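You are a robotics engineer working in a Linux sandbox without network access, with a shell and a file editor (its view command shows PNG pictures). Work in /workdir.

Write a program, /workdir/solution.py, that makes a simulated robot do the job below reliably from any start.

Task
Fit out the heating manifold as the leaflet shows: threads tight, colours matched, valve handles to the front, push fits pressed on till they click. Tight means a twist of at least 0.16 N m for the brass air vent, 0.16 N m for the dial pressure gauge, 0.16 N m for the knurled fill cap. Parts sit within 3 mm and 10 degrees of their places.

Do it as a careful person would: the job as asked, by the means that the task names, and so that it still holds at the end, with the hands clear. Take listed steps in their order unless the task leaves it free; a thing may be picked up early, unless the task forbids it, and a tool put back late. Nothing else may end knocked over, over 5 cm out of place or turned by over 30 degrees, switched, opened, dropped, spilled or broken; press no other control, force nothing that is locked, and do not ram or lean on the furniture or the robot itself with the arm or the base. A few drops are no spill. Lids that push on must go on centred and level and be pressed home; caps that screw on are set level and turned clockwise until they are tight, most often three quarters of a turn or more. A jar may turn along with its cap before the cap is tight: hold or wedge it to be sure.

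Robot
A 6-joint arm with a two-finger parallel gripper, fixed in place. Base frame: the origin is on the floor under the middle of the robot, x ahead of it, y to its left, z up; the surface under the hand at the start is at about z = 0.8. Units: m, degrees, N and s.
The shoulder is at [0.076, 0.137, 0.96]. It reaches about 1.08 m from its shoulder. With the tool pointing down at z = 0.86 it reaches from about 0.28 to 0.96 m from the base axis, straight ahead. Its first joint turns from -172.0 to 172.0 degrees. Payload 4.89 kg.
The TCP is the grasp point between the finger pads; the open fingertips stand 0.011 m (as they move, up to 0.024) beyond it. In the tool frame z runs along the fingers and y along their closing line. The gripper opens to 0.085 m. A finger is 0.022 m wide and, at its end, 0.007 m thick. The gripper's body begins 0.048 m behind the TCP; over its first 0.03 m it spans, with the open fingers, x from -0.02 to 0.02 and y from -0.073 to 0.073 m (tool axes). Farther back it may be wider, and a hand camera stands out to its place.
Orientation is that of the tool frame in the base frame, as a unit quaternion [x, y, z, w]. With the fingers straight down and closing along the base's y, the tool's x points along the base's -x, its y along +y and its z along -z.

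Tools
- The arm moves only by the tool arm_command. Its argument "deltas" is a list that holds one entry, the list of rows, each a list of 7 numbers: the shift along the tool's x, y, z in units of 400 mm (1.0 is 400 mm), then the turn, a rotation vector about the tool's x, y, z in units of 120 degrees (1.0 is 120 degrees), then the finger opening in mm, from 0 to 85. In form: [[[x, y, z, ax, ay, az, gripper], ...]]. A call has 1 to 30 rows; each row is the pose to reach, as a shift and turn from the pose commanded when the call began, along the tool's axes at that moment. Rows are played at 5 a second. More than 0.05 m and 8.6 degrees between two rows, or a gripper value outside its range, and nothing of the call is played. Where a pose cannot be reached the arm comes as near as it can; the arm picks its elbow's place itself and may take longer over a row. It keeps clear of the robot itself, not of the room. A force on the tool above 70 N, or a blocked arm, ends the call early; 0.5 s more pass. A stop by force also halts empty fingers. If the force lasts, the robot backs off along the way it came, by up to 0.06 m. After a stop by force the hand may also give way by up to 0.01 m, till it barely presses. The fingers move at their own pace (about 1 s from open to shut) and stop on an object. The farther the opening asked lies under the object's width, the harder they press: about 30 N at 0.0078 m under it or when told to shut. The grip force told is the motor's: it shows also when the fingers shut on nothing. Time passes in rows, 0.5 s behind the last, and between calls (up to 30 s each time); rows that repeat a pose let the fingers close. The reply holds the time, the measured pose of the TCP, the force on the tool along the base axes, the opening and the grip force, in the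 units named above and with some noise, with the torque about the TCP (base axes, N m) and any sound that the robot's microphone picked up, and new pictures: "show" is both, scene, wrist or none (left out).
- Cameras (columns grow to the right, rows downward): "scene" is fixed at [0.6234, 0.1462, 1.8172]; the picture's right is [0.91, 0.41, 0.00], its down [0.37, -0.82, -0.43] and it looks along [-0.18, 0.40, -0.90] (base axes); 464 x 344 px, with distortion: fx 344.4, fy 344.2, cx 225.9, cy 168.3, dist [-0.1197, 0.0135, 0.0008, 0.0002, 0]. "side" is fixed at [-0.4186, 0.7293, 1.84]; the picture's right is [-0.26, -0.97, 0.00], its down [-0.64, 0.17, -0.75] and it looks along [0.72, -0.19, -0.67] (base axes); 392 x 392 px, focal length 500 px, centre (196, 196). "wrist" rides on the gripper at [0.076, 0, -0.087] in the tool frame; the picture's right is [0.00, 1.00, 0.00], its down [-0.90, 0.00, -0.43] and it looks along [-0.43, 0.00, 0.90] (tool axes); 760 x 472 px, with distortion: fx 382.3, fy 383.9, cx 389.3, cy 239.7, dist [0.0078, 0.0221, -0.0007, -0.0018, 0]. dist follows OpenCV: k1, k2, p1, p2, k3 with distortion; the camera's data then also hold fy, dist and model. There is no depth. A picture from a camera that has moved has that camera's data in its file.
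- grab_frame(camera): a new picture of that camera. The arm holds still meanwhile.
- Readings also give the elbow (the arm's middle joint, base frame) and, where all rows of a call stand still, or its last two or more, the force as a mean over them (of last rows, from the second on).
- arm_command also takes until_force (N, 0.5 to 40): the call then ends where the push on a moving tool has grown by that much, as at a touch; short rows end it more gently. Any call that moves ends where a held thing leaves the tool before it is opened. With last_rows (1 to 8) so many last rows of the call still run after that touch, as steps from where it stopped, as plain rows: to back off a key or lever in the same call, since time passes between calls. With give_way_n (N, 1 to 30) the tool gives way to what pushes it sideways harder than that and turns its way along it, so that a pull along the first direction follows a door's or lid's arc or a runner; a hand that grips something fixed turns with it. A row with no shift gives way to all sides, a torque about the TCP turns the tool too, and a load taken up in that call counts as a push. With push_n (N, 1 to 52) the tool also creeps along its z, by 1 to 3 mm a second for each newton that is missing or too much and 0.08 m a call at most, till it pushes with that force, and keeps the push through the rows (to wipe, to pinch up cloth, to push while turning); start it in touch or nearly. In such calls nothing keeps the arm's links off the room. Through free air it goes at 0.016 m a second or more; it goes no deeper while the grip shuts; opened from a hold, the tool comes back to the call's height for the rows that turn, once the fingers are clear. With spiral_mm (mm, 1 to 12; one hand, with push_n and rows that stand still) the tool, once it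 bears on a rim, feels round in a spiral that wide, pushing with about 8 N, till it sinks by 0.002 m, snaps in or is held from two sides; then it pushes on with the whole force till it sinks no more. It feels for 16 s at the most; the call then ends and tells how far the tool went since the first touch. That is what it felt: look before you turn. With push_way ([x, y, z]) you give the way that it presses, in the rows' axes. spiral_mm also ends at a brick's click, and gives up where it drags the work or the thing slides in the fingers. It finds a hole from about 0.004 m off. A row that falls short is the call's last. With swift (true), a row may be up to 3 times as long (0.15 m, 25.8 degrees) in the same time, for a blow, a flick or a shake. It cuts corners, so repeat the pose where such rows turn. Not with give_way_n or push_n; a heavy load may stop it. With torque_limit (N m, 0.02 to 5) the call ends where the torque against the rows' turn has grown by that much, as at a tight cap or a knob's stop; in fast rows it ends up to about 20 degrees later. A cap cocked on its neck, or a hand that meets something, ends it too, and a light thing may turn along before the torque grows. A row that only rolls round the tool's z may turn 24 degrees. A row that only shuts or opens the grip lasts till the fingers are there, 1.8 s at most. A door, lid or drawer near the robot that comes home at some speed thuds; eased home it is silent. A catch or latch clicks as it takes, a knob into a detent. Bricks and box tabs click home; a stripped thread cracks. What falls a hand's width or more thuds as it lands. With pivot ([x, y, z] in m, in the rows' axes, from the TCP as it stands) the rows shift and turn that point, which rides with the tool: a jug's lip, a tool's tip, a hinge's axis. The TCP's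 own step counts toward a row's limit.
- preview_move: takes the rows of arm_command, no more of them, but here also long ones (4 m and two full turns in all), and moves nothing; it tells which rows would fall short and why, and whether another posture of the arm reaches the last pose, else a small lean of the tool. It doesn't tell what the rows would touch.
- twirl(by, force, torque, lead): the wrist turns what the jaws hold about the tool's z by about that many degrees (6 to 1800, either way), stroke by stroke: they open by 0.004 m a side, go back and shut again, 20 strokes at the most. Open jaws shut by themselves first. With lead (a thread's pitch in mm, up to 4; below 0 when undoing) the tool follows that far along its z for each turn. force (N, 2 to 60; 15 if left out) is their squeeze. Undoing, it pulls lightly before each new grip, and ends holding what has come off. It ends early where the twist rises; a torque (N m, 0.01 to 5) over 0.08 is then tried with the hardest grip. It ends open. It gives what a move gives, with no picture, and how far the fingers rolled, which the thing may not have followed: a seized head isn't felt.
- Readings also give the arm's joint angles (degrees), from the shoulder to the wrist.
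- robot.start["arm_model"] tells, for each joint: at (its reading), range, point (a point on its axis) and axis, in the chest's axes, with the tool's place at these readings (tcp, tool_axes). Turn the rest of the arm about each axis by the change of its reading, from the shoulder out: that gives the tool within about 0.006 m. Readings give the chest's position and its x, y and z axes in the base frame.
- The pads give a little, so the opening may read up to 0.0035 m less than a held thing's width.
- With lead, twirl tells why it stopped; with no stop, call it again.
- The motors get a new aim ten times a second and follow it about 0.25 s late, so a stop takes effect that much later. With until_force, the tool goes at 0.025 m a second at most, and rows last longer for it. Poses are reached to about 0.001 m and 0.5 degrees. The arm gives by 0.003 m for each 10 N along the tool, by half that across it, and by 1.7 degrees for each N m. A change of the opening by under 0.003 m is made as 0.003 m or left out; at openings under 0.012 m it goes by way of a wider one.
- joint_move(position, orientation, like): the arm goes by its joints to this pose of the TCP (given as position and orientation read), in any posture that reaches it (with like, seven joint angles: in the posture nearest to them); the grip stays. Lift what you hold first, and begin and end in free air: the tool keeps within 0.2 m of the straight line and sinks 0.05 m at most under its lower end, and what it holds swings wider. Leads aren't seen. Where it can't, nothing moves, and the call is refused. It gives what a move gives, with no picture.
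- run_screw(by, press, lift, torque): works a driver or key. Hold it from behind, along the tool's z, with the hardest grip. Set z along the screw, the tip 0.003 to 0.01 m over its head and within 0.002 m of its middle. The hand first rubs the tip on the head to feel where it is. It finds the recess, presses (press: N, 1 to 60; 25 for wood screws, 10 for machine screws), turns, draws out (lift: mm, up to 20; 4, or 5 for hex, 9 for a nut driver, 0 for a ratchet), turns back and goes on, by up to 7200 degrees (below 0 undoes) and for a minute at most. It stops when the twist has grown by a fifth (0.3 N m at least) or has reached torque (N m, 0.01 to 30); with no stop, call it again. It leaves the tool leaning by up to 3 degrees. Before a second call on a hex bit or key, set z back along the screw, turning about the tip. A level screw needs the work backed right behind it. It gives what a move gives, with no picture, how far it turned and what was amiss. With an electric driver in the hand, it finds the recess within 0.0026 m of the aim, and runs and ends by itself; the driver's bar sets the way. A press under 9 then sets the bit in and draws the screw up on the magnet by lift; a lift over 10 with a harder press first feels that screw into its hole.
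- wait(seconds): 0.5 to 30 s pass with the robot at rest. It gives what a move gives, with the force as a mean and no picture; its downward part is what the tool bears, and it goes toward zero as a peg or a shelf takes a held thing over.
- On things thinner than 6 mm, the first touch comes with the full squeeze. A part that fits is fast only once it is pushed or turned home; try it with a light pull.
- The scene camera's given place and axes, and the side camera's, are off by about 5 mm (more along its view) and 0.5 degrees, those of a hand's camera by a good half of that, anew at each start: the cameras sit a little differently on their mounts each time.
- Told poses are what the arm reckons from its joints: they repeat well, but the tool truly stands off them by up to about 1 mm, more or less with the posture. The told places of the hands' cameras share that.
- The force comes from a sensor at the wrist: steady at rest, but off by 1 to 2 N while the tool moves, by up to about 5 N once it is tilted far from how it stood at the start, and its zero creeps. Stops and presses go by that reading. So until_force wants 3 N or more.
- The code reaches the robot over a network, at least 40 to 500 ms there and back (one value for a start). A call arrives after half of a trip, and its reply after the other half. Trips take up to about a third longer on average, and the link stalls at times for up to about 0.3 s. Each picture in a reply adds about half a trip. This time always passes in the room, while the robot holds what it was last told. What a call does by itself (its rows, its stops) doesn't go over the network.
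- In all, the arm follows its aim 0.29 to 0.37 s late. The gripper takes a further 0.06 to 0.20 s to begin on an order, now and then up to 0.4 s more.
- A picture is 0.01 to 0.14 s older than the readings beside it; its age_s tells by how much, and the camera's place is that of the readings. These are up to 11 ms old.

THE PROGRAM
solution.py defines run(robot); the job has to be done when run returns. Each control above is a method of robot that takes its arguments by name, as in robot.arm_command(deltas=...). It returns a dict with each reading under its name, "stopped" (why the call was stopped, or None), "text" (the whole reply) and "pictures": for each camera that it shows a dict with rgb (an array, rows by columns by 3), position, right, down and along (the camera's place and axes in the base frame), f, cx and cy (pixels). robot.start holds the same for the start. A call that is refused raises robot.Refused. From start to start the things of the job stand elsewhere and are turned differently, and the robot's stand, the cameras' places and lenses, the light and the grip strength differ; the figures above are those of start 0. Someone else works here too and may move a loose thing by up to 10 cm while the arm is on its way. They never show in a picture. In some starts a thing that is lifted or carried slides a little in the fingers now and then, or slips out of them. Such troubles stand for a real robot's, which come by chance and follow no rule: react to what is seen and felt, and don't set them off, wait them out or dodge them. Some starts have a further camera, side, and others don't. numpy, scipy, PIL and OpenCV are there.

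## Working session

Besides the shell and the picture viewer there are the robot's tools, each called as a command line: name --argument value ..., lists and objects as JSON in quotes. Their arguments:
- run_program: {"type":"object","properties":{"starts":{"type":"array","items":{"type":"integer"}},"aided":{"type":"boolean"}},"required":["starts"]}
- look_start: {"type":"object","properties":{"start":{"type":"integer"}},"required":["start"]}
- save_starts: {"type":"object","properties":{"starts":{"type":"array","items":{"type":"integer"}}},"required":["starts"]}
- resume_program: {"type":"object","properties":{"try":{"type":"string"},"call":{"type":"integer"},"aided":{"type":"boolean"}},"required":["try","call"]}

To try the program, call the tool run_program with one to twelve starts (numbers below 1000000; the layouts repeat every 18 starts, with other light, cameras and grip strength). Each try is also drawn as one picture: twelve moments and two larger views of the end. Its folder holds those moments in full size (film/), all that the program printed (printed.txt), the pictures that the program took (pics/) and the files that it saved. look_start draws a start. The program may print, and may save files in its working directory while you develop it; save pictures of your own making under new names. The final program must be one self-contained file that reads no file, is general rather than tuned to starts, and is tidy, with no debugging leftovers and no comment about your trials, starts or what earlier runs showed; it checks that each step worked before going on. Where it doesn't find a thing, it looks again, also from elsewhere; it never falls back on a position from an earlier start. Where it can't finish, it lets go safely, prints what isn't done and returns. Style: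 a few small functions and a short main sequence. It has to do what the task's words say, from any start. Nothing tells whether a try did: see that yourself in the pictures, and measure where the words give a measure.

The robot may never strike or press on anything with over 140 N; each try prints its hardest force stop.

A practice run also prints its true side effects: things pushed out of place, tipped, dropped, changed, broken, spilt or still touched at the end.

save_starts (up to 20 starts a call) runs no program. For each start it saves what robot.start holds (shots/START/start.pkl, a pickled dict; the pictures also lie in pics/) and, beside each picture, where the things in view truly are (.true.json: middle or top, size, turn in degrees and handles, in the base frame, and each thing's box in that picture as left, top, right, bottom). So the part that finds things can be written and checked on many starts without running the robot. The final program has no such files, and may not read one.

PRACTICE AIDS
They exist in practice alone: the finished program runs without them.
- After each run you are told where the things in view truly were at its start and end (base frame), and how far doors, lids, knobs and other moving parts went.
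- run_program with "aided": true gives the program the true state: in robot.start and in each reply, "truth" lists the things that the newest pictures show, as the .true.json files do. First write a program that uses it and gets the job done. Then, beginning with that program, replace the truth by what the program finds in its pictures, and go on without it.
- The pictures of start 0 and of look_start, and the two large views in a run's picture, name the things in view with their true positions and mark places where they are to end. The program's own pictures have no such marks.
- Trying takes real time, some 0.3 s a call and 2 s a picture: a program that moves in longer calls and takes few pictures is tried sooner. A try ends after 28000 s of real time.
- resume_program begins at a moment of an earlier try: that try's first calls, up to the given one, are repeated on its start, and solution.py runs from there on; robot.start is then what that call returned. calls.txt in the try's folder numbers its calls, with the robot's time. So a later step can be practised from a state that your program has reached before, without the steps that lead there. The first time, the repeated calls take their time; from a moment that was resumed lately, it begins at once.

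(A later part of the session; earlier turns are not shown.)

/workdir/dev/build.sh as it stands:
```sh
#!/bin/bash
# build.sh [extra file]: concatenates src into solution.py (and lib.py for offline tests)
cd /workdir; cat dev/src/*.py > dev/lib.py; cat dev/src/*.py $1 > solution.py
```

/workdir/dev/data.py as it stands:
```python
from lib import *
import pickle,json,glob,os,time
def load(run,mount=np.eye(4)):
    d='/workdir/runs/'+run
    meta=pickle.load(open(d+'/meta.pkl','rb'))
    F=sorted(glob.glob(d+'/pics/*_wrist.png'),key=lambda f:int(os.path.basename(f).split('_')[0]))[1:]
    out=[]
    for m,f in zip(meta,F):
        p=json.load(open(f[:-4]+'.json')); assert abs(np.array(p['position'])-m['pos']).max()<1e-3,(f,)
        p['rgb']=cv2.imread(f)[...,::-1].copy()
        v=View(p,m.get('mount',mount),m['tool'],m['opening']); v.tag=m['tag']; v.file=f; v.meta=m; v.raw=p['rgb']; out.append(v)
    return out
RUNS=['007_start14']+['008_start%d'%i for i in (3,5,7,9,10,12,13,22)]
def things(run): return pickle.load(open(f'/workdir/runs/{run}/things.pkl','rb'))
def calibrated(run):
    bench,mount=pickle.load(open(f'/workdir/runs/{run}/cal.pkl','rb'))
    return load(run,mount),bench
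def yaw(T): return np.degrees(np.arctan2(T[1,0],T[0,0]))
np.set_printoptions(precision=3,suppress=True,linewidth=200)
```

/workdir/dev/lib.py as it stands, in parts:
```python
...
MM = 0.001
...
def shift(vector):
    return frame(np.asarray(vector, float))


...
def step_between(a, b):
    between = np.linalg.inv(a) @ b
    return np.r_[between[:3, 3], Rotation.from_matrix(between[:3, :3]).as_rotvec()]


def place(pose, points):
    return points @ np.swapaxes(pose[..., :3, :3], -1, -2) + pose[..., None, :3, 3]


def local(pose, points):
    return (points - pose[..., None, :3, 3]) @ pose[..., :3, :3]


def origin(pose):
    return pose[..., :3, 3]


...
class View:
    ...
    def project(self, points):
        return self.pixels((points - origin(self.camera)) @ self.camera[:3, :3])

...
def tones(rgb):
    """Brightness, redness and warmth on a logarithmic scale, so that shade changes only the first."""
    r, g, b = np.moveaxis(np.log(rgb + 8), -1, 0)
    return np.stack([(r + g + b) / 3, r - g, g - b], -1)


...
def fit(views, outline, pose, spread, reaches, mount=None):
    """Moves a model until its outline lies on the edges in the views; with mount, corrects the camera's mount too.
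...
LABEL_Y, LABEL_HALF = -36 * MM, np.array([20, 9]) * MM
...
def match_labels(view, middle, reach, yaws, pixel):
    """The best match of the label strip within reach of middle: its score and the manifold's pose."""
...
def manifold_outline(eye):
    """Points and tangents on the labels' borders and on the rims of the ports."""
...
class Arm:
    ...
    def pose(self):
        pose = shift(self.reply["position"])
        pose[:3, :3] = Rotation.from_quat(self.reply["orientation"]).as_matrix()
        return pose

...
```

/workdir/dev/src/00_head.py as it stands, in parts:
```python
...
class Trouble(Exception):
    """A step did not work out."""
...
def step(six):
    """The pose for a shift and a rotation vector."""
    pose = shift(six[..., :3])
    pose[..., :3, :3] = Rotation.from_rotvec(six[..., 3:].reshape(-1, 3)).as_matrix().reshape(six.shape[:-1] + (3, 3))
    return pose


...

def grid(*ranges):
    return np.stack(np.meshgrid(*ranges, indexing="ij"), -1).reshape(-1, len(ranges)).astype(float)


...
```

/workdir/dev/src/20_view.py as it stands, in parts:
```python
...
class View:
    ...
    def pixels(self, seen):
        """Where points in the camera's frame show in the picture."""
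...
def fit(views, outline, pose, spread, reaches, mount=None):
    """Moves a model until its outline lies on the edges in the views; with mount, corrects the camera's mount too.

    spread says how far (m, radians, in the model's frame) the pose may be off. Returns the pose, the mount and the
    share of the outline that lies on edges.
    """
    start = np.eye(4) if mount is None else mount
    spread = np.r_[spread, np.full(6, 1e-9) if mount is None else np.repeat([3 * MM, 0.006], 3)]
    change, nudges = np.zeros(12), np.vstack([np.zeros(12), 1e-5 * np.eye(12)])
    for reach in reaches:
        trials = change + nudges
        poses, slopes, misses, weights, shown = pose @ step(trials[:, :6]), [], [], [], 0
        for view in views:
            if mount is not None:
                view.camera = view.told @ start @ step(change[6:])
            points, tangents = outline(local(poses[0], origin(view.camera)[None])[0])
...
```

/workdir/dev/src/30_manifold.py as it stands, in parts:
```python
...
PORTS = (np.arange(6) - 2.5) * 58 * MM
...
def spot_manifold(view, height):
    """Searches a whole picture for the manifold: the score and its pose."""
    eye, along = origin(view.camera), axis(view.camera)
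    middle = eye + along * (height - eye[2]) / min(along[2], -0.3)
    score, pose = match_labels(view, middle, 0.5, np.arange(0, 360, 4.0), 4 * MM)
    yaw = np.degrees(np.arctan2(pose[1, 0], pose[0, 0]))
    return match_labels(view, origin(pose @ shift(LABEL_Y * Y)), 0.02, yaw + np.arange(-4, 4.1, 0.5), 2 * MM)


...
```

```bash
cd /workdir/dev; cat > t_cal.py <<'EOF'
from data import *
for run in RUNS:
    V=load(run); bench,T=things(run); t=time.time()
    M=[np.array(x['centre']) for x in T if x['name']=='heating manifold'][0]
    sc,b=match_labels(V[0],origin(bench@shift(LABEL_Y*Y)),0.03,yaw(bench)+np.arange(-3,3.1,0.5),1*MM)
    W=[v for v in V if v.tag=='cal']
    R=[fit(W,manifold_outline,b@shift(dv*Y),[0.005,0.005,0.005,1e-9,1e-9,0.02],[8,6,5,4,3,2,2],np.eye(4)) for dv in (-0.006,-0.003,0,0.003,0.006)]
    P,mount,sup=max(R,key=lambda r:r[2])
    P,mount,sup=fit([v for v in V if v.tag in('cal','survey')],manifold_outline,P,[0.005,0.005,0.005,1e-9,1e-9,0.02],[3,3,2,2],mount)
    s=step_between(np.eye(4),mount)
    print(run,np.array([r[2] for r in R]).round(2),'pos',((origin(P)-[M[0],M[1],0.8155])*1000).round(1),round(yaw(P),2),'mount',(s[:3]*1000).round(1),np.degrees(s[3:]).round(2),round(sup,2),round(time.time()-t,1))
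    pickle.dump((P,mount),open(f'../runs/{run}/cal.pkl','wb'))
EOF
python3 t_cal.py; cat > t_tone.py <<'EOF'
from data import *
rows=[]
for run in RUNS[1:7]:
    V,bench=calibrated(run); v=[v for v in V if v.tag=='survey'][3]
    t=v.tones[::-1,::-1][110:420,60:700]; im=v.raw[::-1,::-1,::-1][110:420,60:700]
    a=cv2.applyColorMap(np.uint8(np.clip((t[...,1]+0.2)/0.8,0,1)*255),cv2.COLORMAP_TURBO)
    b=cv2.applyColorMap(np.uint8(np.clip((t[...,2]+0.2)/1.4,0,1)*255),cv2.COLORMAP_TURBO)
    rows.append(cv2.resize(np.hstack([im,a,b]),None,fx=0.78,fy=0.78,interpolation=cv2.INTER_AREA))
cv2.imwrite('../v/a.png',np.vstack(rows))
EOF
python3 t_tone.py
```

```text
007_start14 [0.35 0.48 0.51 0.67 0.39] pos [-0.5  1.1 -0.3] -44.97 mount [-3.   3.2  3.1] [-0.08  0.15 -0.05] 0.62 2.2
008_start3 [0.35 0.44 0.47 0.44 0.34] pos [-1.2 -5.5 -2.8] -45.05 mount [-1.8  0.4  4.8] [-0.04  0.11  0.28] 0.56 2.2
008_start5 [0.44 0.54 0.56 0.47 0.46] pos [ 1.4 -6.  -2.1] -45.02 mount [-1.4 -2.6  2.7] [-0.51  0.22 -0.05] 0.66 2.2
008_start7 [0.48 0.75 0.75 0.53 0.35] pos [0.2 0.6 0.5] -44.99 mount [ 1.3 -1.3 -3.7] [-0.09  0.14 -0.03] 0.72 2.2
008_start9 [0.47 0.74 0.73 0.73 0.32] pos [-0.   0.3 -0.3] -44.96 mount [-1.9  1.6  5. ] [0.13 0.4  0.09] 0.74 2.1
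008_start10 [0.41 0.5  0.55 0.44 0.38] pos [-0.6 -2.5 -1. ] -44.98 mount [1.  0.7 2.5] [-0.02  0.2   0.46] 0.61 2.2
008_start12 [0.41 0.76 0.76 0.77 0.42] pos [-0.5  0.4  0.2] -45.03 mount [-0.8 -0.9  2.1] [-0.21 -0.45 -0.06] 0.73 2.2
008_start13 [0.45 0.78 0.76 0.75 0.37] pos [-1.1 -1.8 -0.1] -45.07 mount [1.2 1.8 0. ] [0.1 0.1 0.4] 0.72 2.2
008_start22 [0.41 0.52 0.64 0.63 0.4 ] pos [-0.1  1.4 -0.8] -44.93 mount [-1.3  1.2 -1.6] [-0.19 -0.17 -0.02] 0.63 2.0
```

View /workdir/v/a.png

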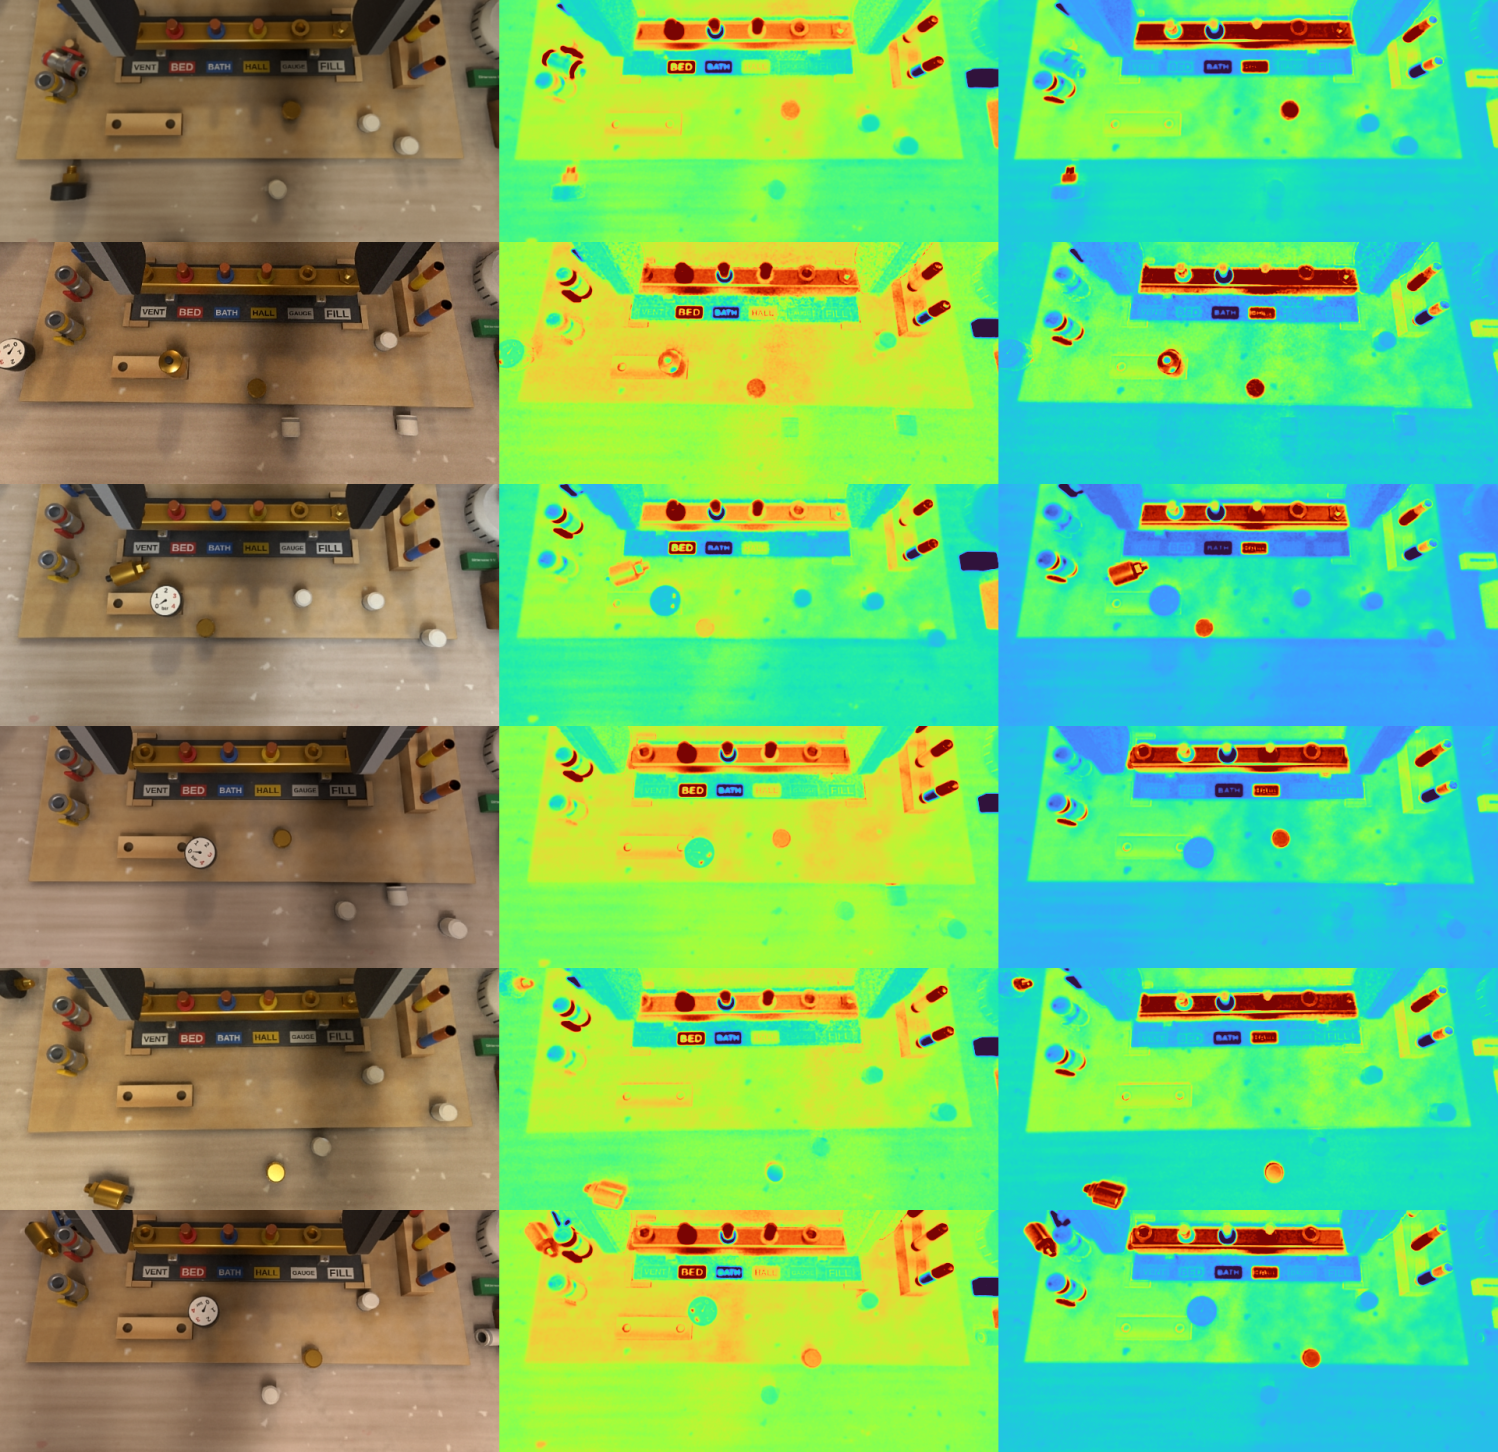

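```bash
cd /workdir/dev; cat >> data.py <<'EOF'
def overlay(v,pts,centre=None,half=(110,110),sc=2,gain=1.0,col=(0,255,0)):
    im=cv2.resize(np.uint8(np.clip(v.raw[...,::-1]*gain,0,255)),None,fx=sc,fy=sc,interpolation=cv2.INTER_CUBIC)
    for q in v.project(pts): cv2.circle(im,tuple(int(x) for x in ((q+0.5)*sc-0.5)*16),9,col,-1,16,4)
    c=(v.project(centre)+0.5)*sc
    return cv2.getRectSubPix(im,(int(2*half[0]*sc),int(2*half[1]*sc)),(round(c[0])-0.5,round(c[1])-0.5))[::-1,::-1].copy()
def tile(ims,cols,name='a'):
    ims=list(ims)
    while len(ims)%cols: ims.append(np.zeros_like(ims[0]))
    cv2.imwrite(f'/workdir/v/{name}.png',np.vstack([np.hstack(ims[i:i+cols]) for i in range(0,len(ims),cols)]))
EOF
python3 - <<'EOF'
from data import *
ims=[]
for run in ('008_start3','008_start5'):
    V,b=calibrated(run)
    for k in (0,1,2,5):
        v=V[k]; p,_=manifold_outline(local(b,origin(v.camera)[None])[0])
        ims.append(overlay(v,place(b,p),origin(b@shift([0,-0.015,0.03])),(120,90),1.55,1.5))
tile(ims,4)
EOF
```

```text
(no output)
```

View /workdir/v/a.png

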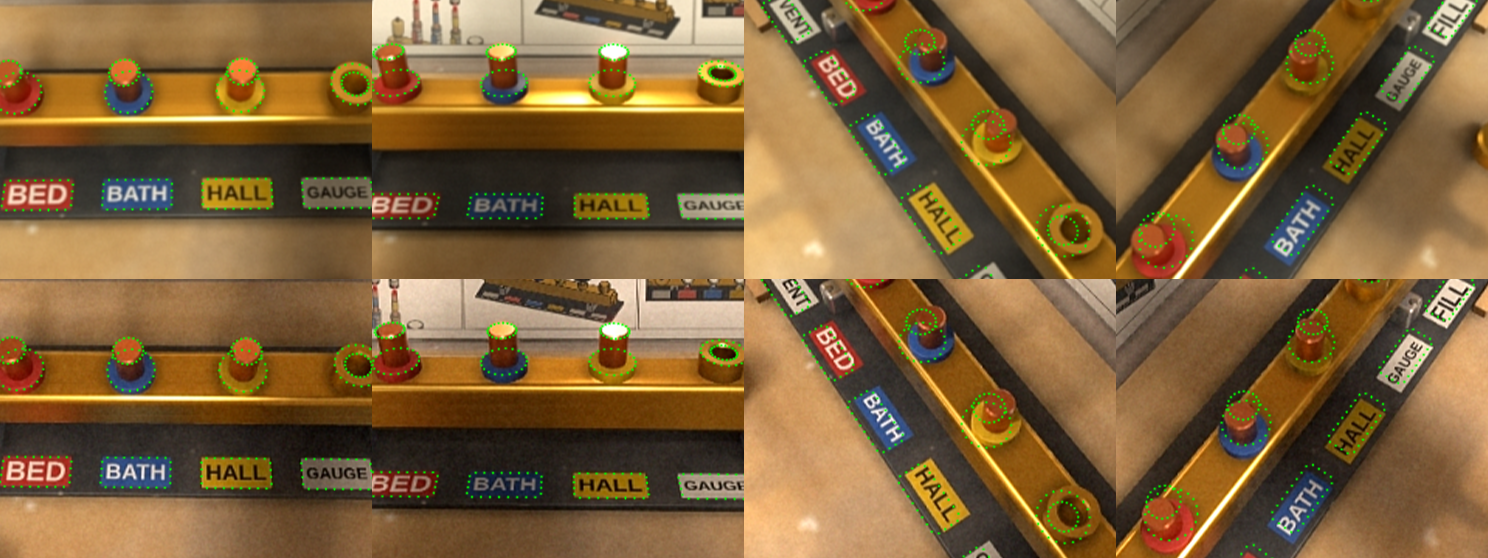

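```bash
cd /workdir; cat >> dev/src/30_manifold.py <<'EOF'


def calibrate(views, rough):
    """The manifold's pose and the correction of the hand camera's mount, from views at different angles."""
    ends, spread = grid(PORTS[[0, 5]], [LABEL_Y], [0]), np.array([0.02, 0.02, 0.01, 1e-9, 1e-9, 0.05])
    matches = [match_labels(view, origin(rough @ shift(LABEL_Y * Y)), 0.035, heading(rough) + np.arange(-2, 2.1, 0.5),
                            1.5 * MM) for view in views]
    seen = [(view, view.project(place(pose, ends))) for view, (score, pose) in zip(views, matches) if score > 0.62]
    if len(seen) < 4:
        raise Trouble("the manifold's labels were not seen well enough")

    def misses(change):
        points, mount = place(rough @ step(change[:6] * spread), ends), step(change[6:] * MOUNT_SPREAD)
        return np.r_[np.ravel([view.pixels(local(view.told @ mount, points)) - at for view, at in seen]), change]

    change = least_squares(misses, np.zeros(12), loss="soft_l1").x
    return fit(views, manifold_outline, rough @ step(change[:6] * spread), spread, [4, 3, 3, 2, 2],
               step(change[6:] * MOUNT_SPREAD))[:2]
EOF
python3 - <<'EOF'
import re
def sub(p,a,b):
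    s=open(p).read(); assert a in s,(p,a); open(p,'w').write(s.replace(a,b))
D='/workdir/dev/src/'
sub(D+'20_view.py',"np.repeat([3 * MM, 0.006], 3)]","MOUNT_SPREAD]")
sub(D+'20_view.py',"counts\n","counts\nMOUNT_SPREAD = np.repeat([3 * MM, 0.006], 3)\n")
sub(D+'30_manifold.py',"    yaw = np.degrees(np.arctan2(pose[1, 0], pose[0, 0]))\n","")
sub(D+'30_manifold.py',"yaw + np.arange(-4","heading(pose) + np.arange(-4")
sub(D+'00_head.py',"def grid(",'''def heading(pose):
    return np.degrees(np.arctan2(pose[..., 1, 0], pose[..., 0, 0]))


def grid(''')
EOF
dev/build.sh; cd dev; cat > t_cal.py <<'EOF'
from data import *
for run in RUNS:
    V=load(run); bench,T=things(run); t=time.time()
    M=[np.array(x['centre']) for x in T if x['name']=='heating manifold'][0]
    for tags in (('cal',),('cal','survey')):
        P,mount=calibrate([v for v in load(run) if v.tag in tags],bench)
        s=step_between(np.eye(4),mount)
        print(run,'pos',((origin(P)-[M[0],M[1],0.8155])*1000).round(1),round(yaw(P),2),'mount',(s[:3]*1000).round(1),np.degrees(s[3:]).round(2),round(time.time()-t,1))
    pickle.dump((P,mount),open(f'../runs/{run}/cal.pkl','wb'))
EOF
python3 t_cal.py
```

```text
007_start14 pos [-0.6  1.1 -0.2] -45.18 mount [-1.7  3.5  3.1] [-0.03 -0.08  0.12] 2.0
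007_start14 pos [-0.9  1.   0.2] -44.87 mount [-3.2  2.2  3.2] [-0.29  0.21 -0.14] 5.0
008_start3 pos [0.3 0.6 1.6] -44.86 mount [1.4 5.2 3.3] [-0.33  0.11  0.12] 1.4
008_start3 pos [0.4 0.6 0.7] -44.95 mount [1.1 4.4 4.3] [-0.43  0.16  0.21] 4.0
008_start5 pos [ 0.6 -0.2  0.2] -45.05 mount [2.8 2.4 2.6] [-0.33  0.28 -0.01] 1.4
008_start5 pos [ 0.6 -0.2  0.3] -44.99 mount [2.9 1.1 2.4] [-0.6   0.27 -0.06] 4.1
008_start7 pos [0.2 0.6 0.6] -45.1 mount [ 1.6 -0.  -3.6] [0.14 0.08 0.06] 1.5
008_start7 pos [0.1 0.6 0.4] -44.96 mount [ 1.3 -1.8 -3.4] [-0.17  0.14 -0.03] 4.3
008_start9 pos [-0.   0.2  0.3] -45.05 mount [-1.1  1.7  4. ] [0.12 0.26 0.15] 1.5
008_start9 pos [-0.   0.2 -0.1] -44.94 mount [-2.   1.4  4.9] [0.08 0.41 0.07] 4.3
008_start10 pos [-0.7 -0.6 -0.3] -44.7 mount [1.9 1.9 2.1] [-0.06  0.31  0.22] 1.5
008_start10 pos [-0.7 -0.6 -0.4] -44.96 mount [2.5 2.  2.5] [-0.03  0.22  0.46] 4.5
008_start12 pos [-0.5  0.5  0.7] -44.98 mount [-1.1  0.1  1.6] [-0.06 -0.4  -0.12] 1.6
008_start12 pos [-0.5  0.4  0.1] -45.03 mount [-0.8 -1.   2.2] [-0.24 -0.45 -0.06] 4.5
008_start13 pos [-1.1 -1.6  0. ] -44.99 mount [ 0.9  2.2 -0.7] [0.18 0.16 0.33] 1.6
008_start13 pos [-1.1 -1.8 -0.1] -45.08 mount [1.2 1.5 0.1] [0.06 0.1  0.41] 4.4
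008_start22 pos [-0.6  0.9  0.6] -45.01 mount [-1.   1.2 -2.6] [-0.24 -0.23  0.08] 1.5
008_start22 pos [-0.8  1.   0.4] -44.89 mount [-1.3  0.1 -2.2] [-0.41 -0.17 -0.07] 4.7
```

```bash
cd /workdir; ls; ls dev dev/src runs; wc -l dev/src/*; cat dev/src/00_head.py dev/src/10_arm.py dev/src/20_view.py
```

```text
dev
pics
runs
shots
solution.py
start0
v
dev:
ba.py
ba8.npy
base.py
base2.py
build.sh
crop.py
data.py
dv.py
lib.py
mos.py
prof.py
rec.py
src
t_cal.py
t_kin.py
t_spot.py
t_tone.py
x.py

dev/src:
00_head.py
10_arm.py
20_view.py
30_manifold.py
60_motion.py

runs:
002_start1
003_start8
004_start8
005_start8
006_start8
007_start14
008_start10
008_start12
008_start13
008_start22
008_start3
008_start5
008_start7
008_start9
  103 dev/src/00_head.py
   60 dev/src/10_arm.py
  100 dev/src/20_view.py
   78 dev/src/30_manifold.py
  131 dev/src/60_motion.py
  472 total
"""Fit out a heating manifold: screw in vent, gauge and fill cap, then press on valves, tails and caps.

Poses are 4 x 4 matrices in the base frame, often stacked. The manifold's frame lies on its base plate, x along the
ports and y away from the labels. A part's frame lies in the middle of its foot, z along its axis.
"""
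from dataclasses import dataclass, field

import cv2
import numpy as np
from scipy.optimize import least_squares
from scipy.spatial import cKDTree
from scipy.spatial.transform import Rotation

MM = 0.001
X, Y, Z = np.eye(3)


class Trouble(Exception):
    """A step did not work out."""


# ---------------------------------------------------------------- geometry

def norm(v):
    return np.linalg.norm(v, axis=-1)


def unit(v):
    return v / np.maximum(norm(v), 1e-12)[..., None]


def dot(a, b):
    return (a * b).sum(-1)


def wrapped(degrees):
    return (degrees + 180) % 360 - 180


def angle(a, b):
    return np.degrees(np.arccos(np.clip(dot(unit(a), unit(b)), -1, 1)))


def frame(origin, x=X, z=Z):
    """The pose at origin with this z axis and its x axis as near to x as can be."""
    origin, x, z = np.broadcast_arrays(origin, x, unit(z))
    y = unit(np.cross(z, x))
    pose = np.zeros(origin.shape[:-1] + (4, 4))
    pose[..., :3, :] = np.stack([np.cross(y, z), y, z, origin], -1)
    pose[..., 3, 3] = 1
    return pose


def shift(vector):
    return frame(np.asarray(vector, float))


def turn(axis, degrees):
    return step(np.concatenate(np.broadcast_arrays(0 * X, np.radians(degrees)[..., None] * axis), -1))


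def step(six):
    """The pose for a shift and a rotation vector."""
    pose = shift(six[..., :3])
    pose[..., :3, :3] = Rotation.from_rotvec(six[..., 3:].reshape(-1, 3)).as_matrix().reshape(six.shape[:-1] + (3, 3))
    return pose


def step_between(a, b):
    between = np.linalg.inv(a) @ b
    return np.r_[between[:3, 3], Rotation.from_matrix(between[:3, :3]).as_rotvec()]


def place(pose, points):
    return points @ np.swapaxes(pose[..., :3, :3], -1, -2) + pose[..., None, :3, 3]


def local(pose, points):
    return (points - pose[..., None, :3, 3]) @ pose[..., :3, :3]


def origin(pose):
    return pose[..., :3, 3]


def axis(pose, index=2):
    return pose[..., :3, index]


def heading(pose):
    return np.degrees(np.arctan2(pose[..., 1, 0], pose[..., 0, 0]))


def grid(*ranges):
    return np.stack(np.meshgrid(*ranges, indexing="ij"), -1).reshape(-1, len(ranges)).astype(float)


def around(count):
    """Unit vectors all round the z axis."""
    return axis(turn(Z, np.arange(count) * 360 / count), 0)


DOWN = frame(0 * X, Y * -1, -Z)  # fingers down, camera on the front side


# ---------------------------------------------------------------- the arm's shape

UPPER_ARM, FOREARM, SIDE_STEP, WRIST, HAND = 0.425, 0.392, 0.134, 0.100, 0.242
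JOINT_LIMITS = np.array([[-165, -90, 14, -60, 22, -168], [165, 105, 150, 250, 158, 168]])


def joints_for(base, tool):
    """The joint angles for tool poses, elbow up; NaN where a pose is out of comfortable reach."""
    wrist = origin(tool) - HAND * axis(tool) - base
    with np.errstate(invalid="ignore"):
        pan = np.arctan2(wrist[..., 1], wrist[..., 0]) - np.arcsin(SIDE_STEP / norm(wrist[..., :2]))
        ahead = np.stack([np.cos(pan), np.sin(pan), 0 * pan], -1)
        side = np.cross(Z, ahead)
        link = unit(np.cross(axis(tool), side))
        out, up = dot(wrist - WRIST * link, ahead), (wrist - WRIST * link)[..., 2]
        elbow = np.arccos((out ** 2 + up ** 2 - UPPER_ARM ** 2 - FOREARM ** 2) / (2 * UPPER_ARM * FOREARM))
        lift = np.arctan2(out, up) - np.arctan2(FOREARM * np.sin(elbow), UPPER_ARM + FOREARM * np.cos(elbow))
        pitch = lift + elbow + np.arctan2(link[..., 2], dot(link, ahead))
        swing = np.arccos(np.clip(dot(axis(tool), side), -1, 1))
        roll = np.arctan2(dot(link, axis(tool, 1)), -dot(link, axis(tool, 0)))
    joints = np.degrees(np.stack([pan, lift, elbow, pitch, swing, roll], -1))
    within = ((joints >= JOINT_LIMITS[0]) & (joints <= JOINT_LIMITS[1])).all(-1)
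    return np.where(within[..., None], joints, np.nan)


def links_at(base, joints):
    """The poses of the elbow, the two wrist joints and the tool."""
    pan, lift, elbow, pitch, swing, roll = np.moveaxis(joints, -1, 0)
    at_elbow = shift(base) @ turn(Z, pan) @ turn(Y, lift) @ shift(UPPER_ARM * Z) @ turn(Y, elbow)
    at_pitch = at_elbow @ shift(FOREARM * Z) @ turn(Y, -pitch)
    at_swing = at_pitch @ shift(WRIST * X + SIDE_STEP * Y) @ turn(X, 90 - swing)
    return at_elbow, at_pitch, at_swing, at_swing @ turn(Y, 180) @ shift(HAND * Z) @ turn(Z, roll)


def tip_length(opening):
    """How far the fingertips stand beyond the TCP."""
    return np.sqrt(0.0572 ** 2 - (opening / 2 - 0.0049) ** 2) - 0.0325


def hand_balls(opening):
    """Balls (x, y, z, radius) in the tool frame that fill fingers, gripper and camera."""
    finger = [(x, 3.7, -z, 4.2) for x in (-7.5, 0, 7.5) for z in (3.7, 10, 17, 24, 31)]
    finger += [(x, y, -z, 7.5) for x in (-7, 7) for y, z in ((8, 34), (16, 43), (26, 51), (8, 47))]
    finger = np.array(finger) * MM + [0, opening / 2, tip_length(opening), 0]
    knuckle = np.array([(x, y + k * opening / MM, z, 13) for x in (-7, 7)
                        for y, k, z in ((30, 0.36, -45), (42, 0.22, -60), (45, 0.12, -78), (12, 0.3, -55))]) * MM
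    body = [(0, 0, z, 41) for z in (-100, -125, -150, -180, -210)]
    camera = [(50, 0, -125, 22), (80, 0, -108, 30)]
    half = np.vstack([finger, knuckle])
    return np.vstack([half, half * [1, -1, 1, 1], np.array(body + camera) * MM])


def arm_balls(base, joints, balls):
    """The centres and radii of the given balls on the tool and of balls along wrist and forearm."""
    at_elbow, at_pitch, at_swing, tool = links_at(base, joints)
    centres = [place(tool, balls[:, :3]), place(at_elbow, np.outer([0.1, 0.17, 0.24, 0.31], Z)),
               place(at_pitch, np.outer([-0.02, 0.04, 0.09, 0.134], Y)), place(at_swing, np.outer([-0.05, 0], X))]
    return np.concatenate(centres, -2), np.r_[balls[:, 3], np.full(10, 0.058)]


# ---------------------------------------------------------------- pictures

CONTRAST = np.float32([1, 2, 1.5])  # how much a step in each of the three tones counts
MOUNT_SPREAD = np.repeat([3 * MM, 0.006], 3)


class View:
    """A picture with its camera. mount corrects the told camera pose; the hand's balls mark what the hand hides."""

    def __init__(self, picture, mount=np.eye(4), tool=None, opening=0.0):
        self.told = frame(np.array(picture["position"]), np.array(picture["right"]), np.array(picture["along"]))
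        self.focal = np.array([picture["f"], picture.get("fy", picture["f"])])
        self.centre = np.array([picture["cx"], picture["cy"]])
        self.lens = picture.get("dist", np.zeros(5))
        self.camera, self.tool, self.opening = self.told @ mount, tool, opening
        self.rgb = cv2.GaussianBlur(np.float32(picture["rgb"]), (0, 0), 0.7)
        self.tones = tones(self.rgb)
        self.free = np.zeros(self.rgb.shape[:2], np.uint8)
        self.free[3:-3, 3:-3] = 1
        if tool is not None:
            balls = hand_balls(opening)
            centres = place(tool, balls[:, :3])
            for pixel, depth, radius in zip(self.project(centres), local(self.camera, centres)[:, 2], balls[:, 3]):
                if depth > 0.04:
                    cv2.circle(self.free, np.int32(pixel).tolist(), int(self.focal[0] * radius / depth), 0, -1)

    def project(self, points):
        return self.pixels((points - origin(self.camera)) @ self.camera[:3, :3])

    def pixels(self, seen):
        """Where points in the camera's frame show in the picture."""
        x, y = np.moveaxis(np.clip(seen[..., :2] / np.maximum(seen[..., 2:], 1e-6), -1.5, 1.5), -1, 0)
        k1, k2, p1, p2, k3 = self.lens
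        r = x * x + y * y
        gain = 1 + r * (k1 + r * (k2 + r * k3)) + 2 * p1 * y + 2 * p2 * x
        return np.stack([x * gain + p2 * r, y * gain + p1 * r], -1) * self.focal + self.centre


def sample(image, pixels):
    """The image's values at pixel positions of any shape; zero outside."""
    flat = np.float32(pixels).reshape(-1, 2)
    rows = np.pad(flat, ((0, 1024 - len(flat) % 1024), (0, 0))).reshape(-1, 1024, 2)
    values = cv2.remap(image, rows, None, cv2.INTER_LINEAR)
    return values.reshape(-1, *image.shape[2:])[:len(flat)].reshape(*pixels.shape[:-1], *image.shape[2:])


def tones(rgb):
    """Brightness, redness and warmth on a logarithmic scale, so that shade changes only the first."""
    r, g, b = np.moveaxis(np.log(rgb + 8), -1, 0)
    return np.stack([(r + g + b) / 3, r - g, g - b], -1)


def edges_near(view, points, tangents, reach):
    """For points of an outline: the edge pixels next to them, the outline's normals there and the edges' strength."""
    pixels = view.project(points)
    along = unit(view.project(points + tangents * 1e-4) - pixels)
    across, offsets = along[:, ::-1] * [1, -1], np.arange(-reach - 0.8, reach + 0.81, 0.2)
    line = pixels[:, None] + across[:, None] * offsets[:, None]
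    profile = sum(sample(view.tones, line + k * along[:, None]) for k in (-1, 0, 1)) / 3
    strength, offsets = norm((profile[:, 8:] - profile[:, :-8]) * CONTRAST), offsets[4:-4]
    peaks = (strength >= np.roll(strength, 1, 1)) & (strength >= np.roll(strength, -1, 1))
    peaks[:, [0, -1]] = False
    best = np.argmax(peaks * np.sqrt(strength) * np.exp(-(offsets / reach) ** 2), 1)
    strength = (peaks * strength)[np.arange(len(best)), best] * sample(view.free, pixels)
    return pixels + across * offsets[best, None], across, strength


def fit(views, outline, pose, spread, reaches, mount=None):
    """Moves a model until its outline lies on the edges in the views; with mount, corrects the camera's mount too.

    spread says how far (m, radians, in the model's frame) the pose may be off. Returns the pose, the mount and the
    share of the outline that lies on edges.
    """
    start = np.eye(4) if mount is None else mount
    spread = np.r_[spread, np.full(6, 1e-9) if mount is None else MOUNT_SPREAD]
    change, nudges = np.zeros(12), np.vstack([np.zeros(12), 1e-5 * np.eye(12)])
    for reach in reaches:
        trials = change + nudges
        poses, slopes, misses, weights, shown = pose @ step(trials[:, :6]), [], [], [], 0
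        for view in views:
            if mount is not None:
                view.camera = view.told @ start @ step(change[6:])
            points, tangents = outline(local(poses[0], origin(view.camera)[None])[0])
            shown += sample(view.free, view.project(place(poses[0], points))).sum()
            edge, across, strength = edges_near(view, place(poses[0], points), tangents @ poses[0, :3, :3].T, reach)
            cameras = view.camera @ step(-change[6:]) @ step(trials[:, 6:])
            miss = dot(view.pixels(local(cameras, place(poses, points))) - edge, across)
            slopes.append((miss[1:] - miss[0]).T / 1e-5 * spread)
            misses.append(miss[0])
            weights.append(np.clip((strength - 0.03) / 0.1, 0, 1))
        slopes, misses, weights = map(np.concatenate, (slopes, misses, weights))
        move = np.zeros(12)
        for _ in range(4):
            trust = weights / (1 + ((misses + slopes @ move) / max(0.5, reach / 4)) ** 2) ** 2 / max(1, reach / 2) ** 2
            move = -np.linalg.solve(slopes.T * trust @ slopes + np.eye(12), slopes.T * trust @ misses + change / spread)
        change = change + move * spread
    support = (weights * (abs(misses + slopes @ move) < 0.8)).sum() / max(shown, 20)
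    return pose @ step(change[:6]), start @ step(change[6:]), support
```

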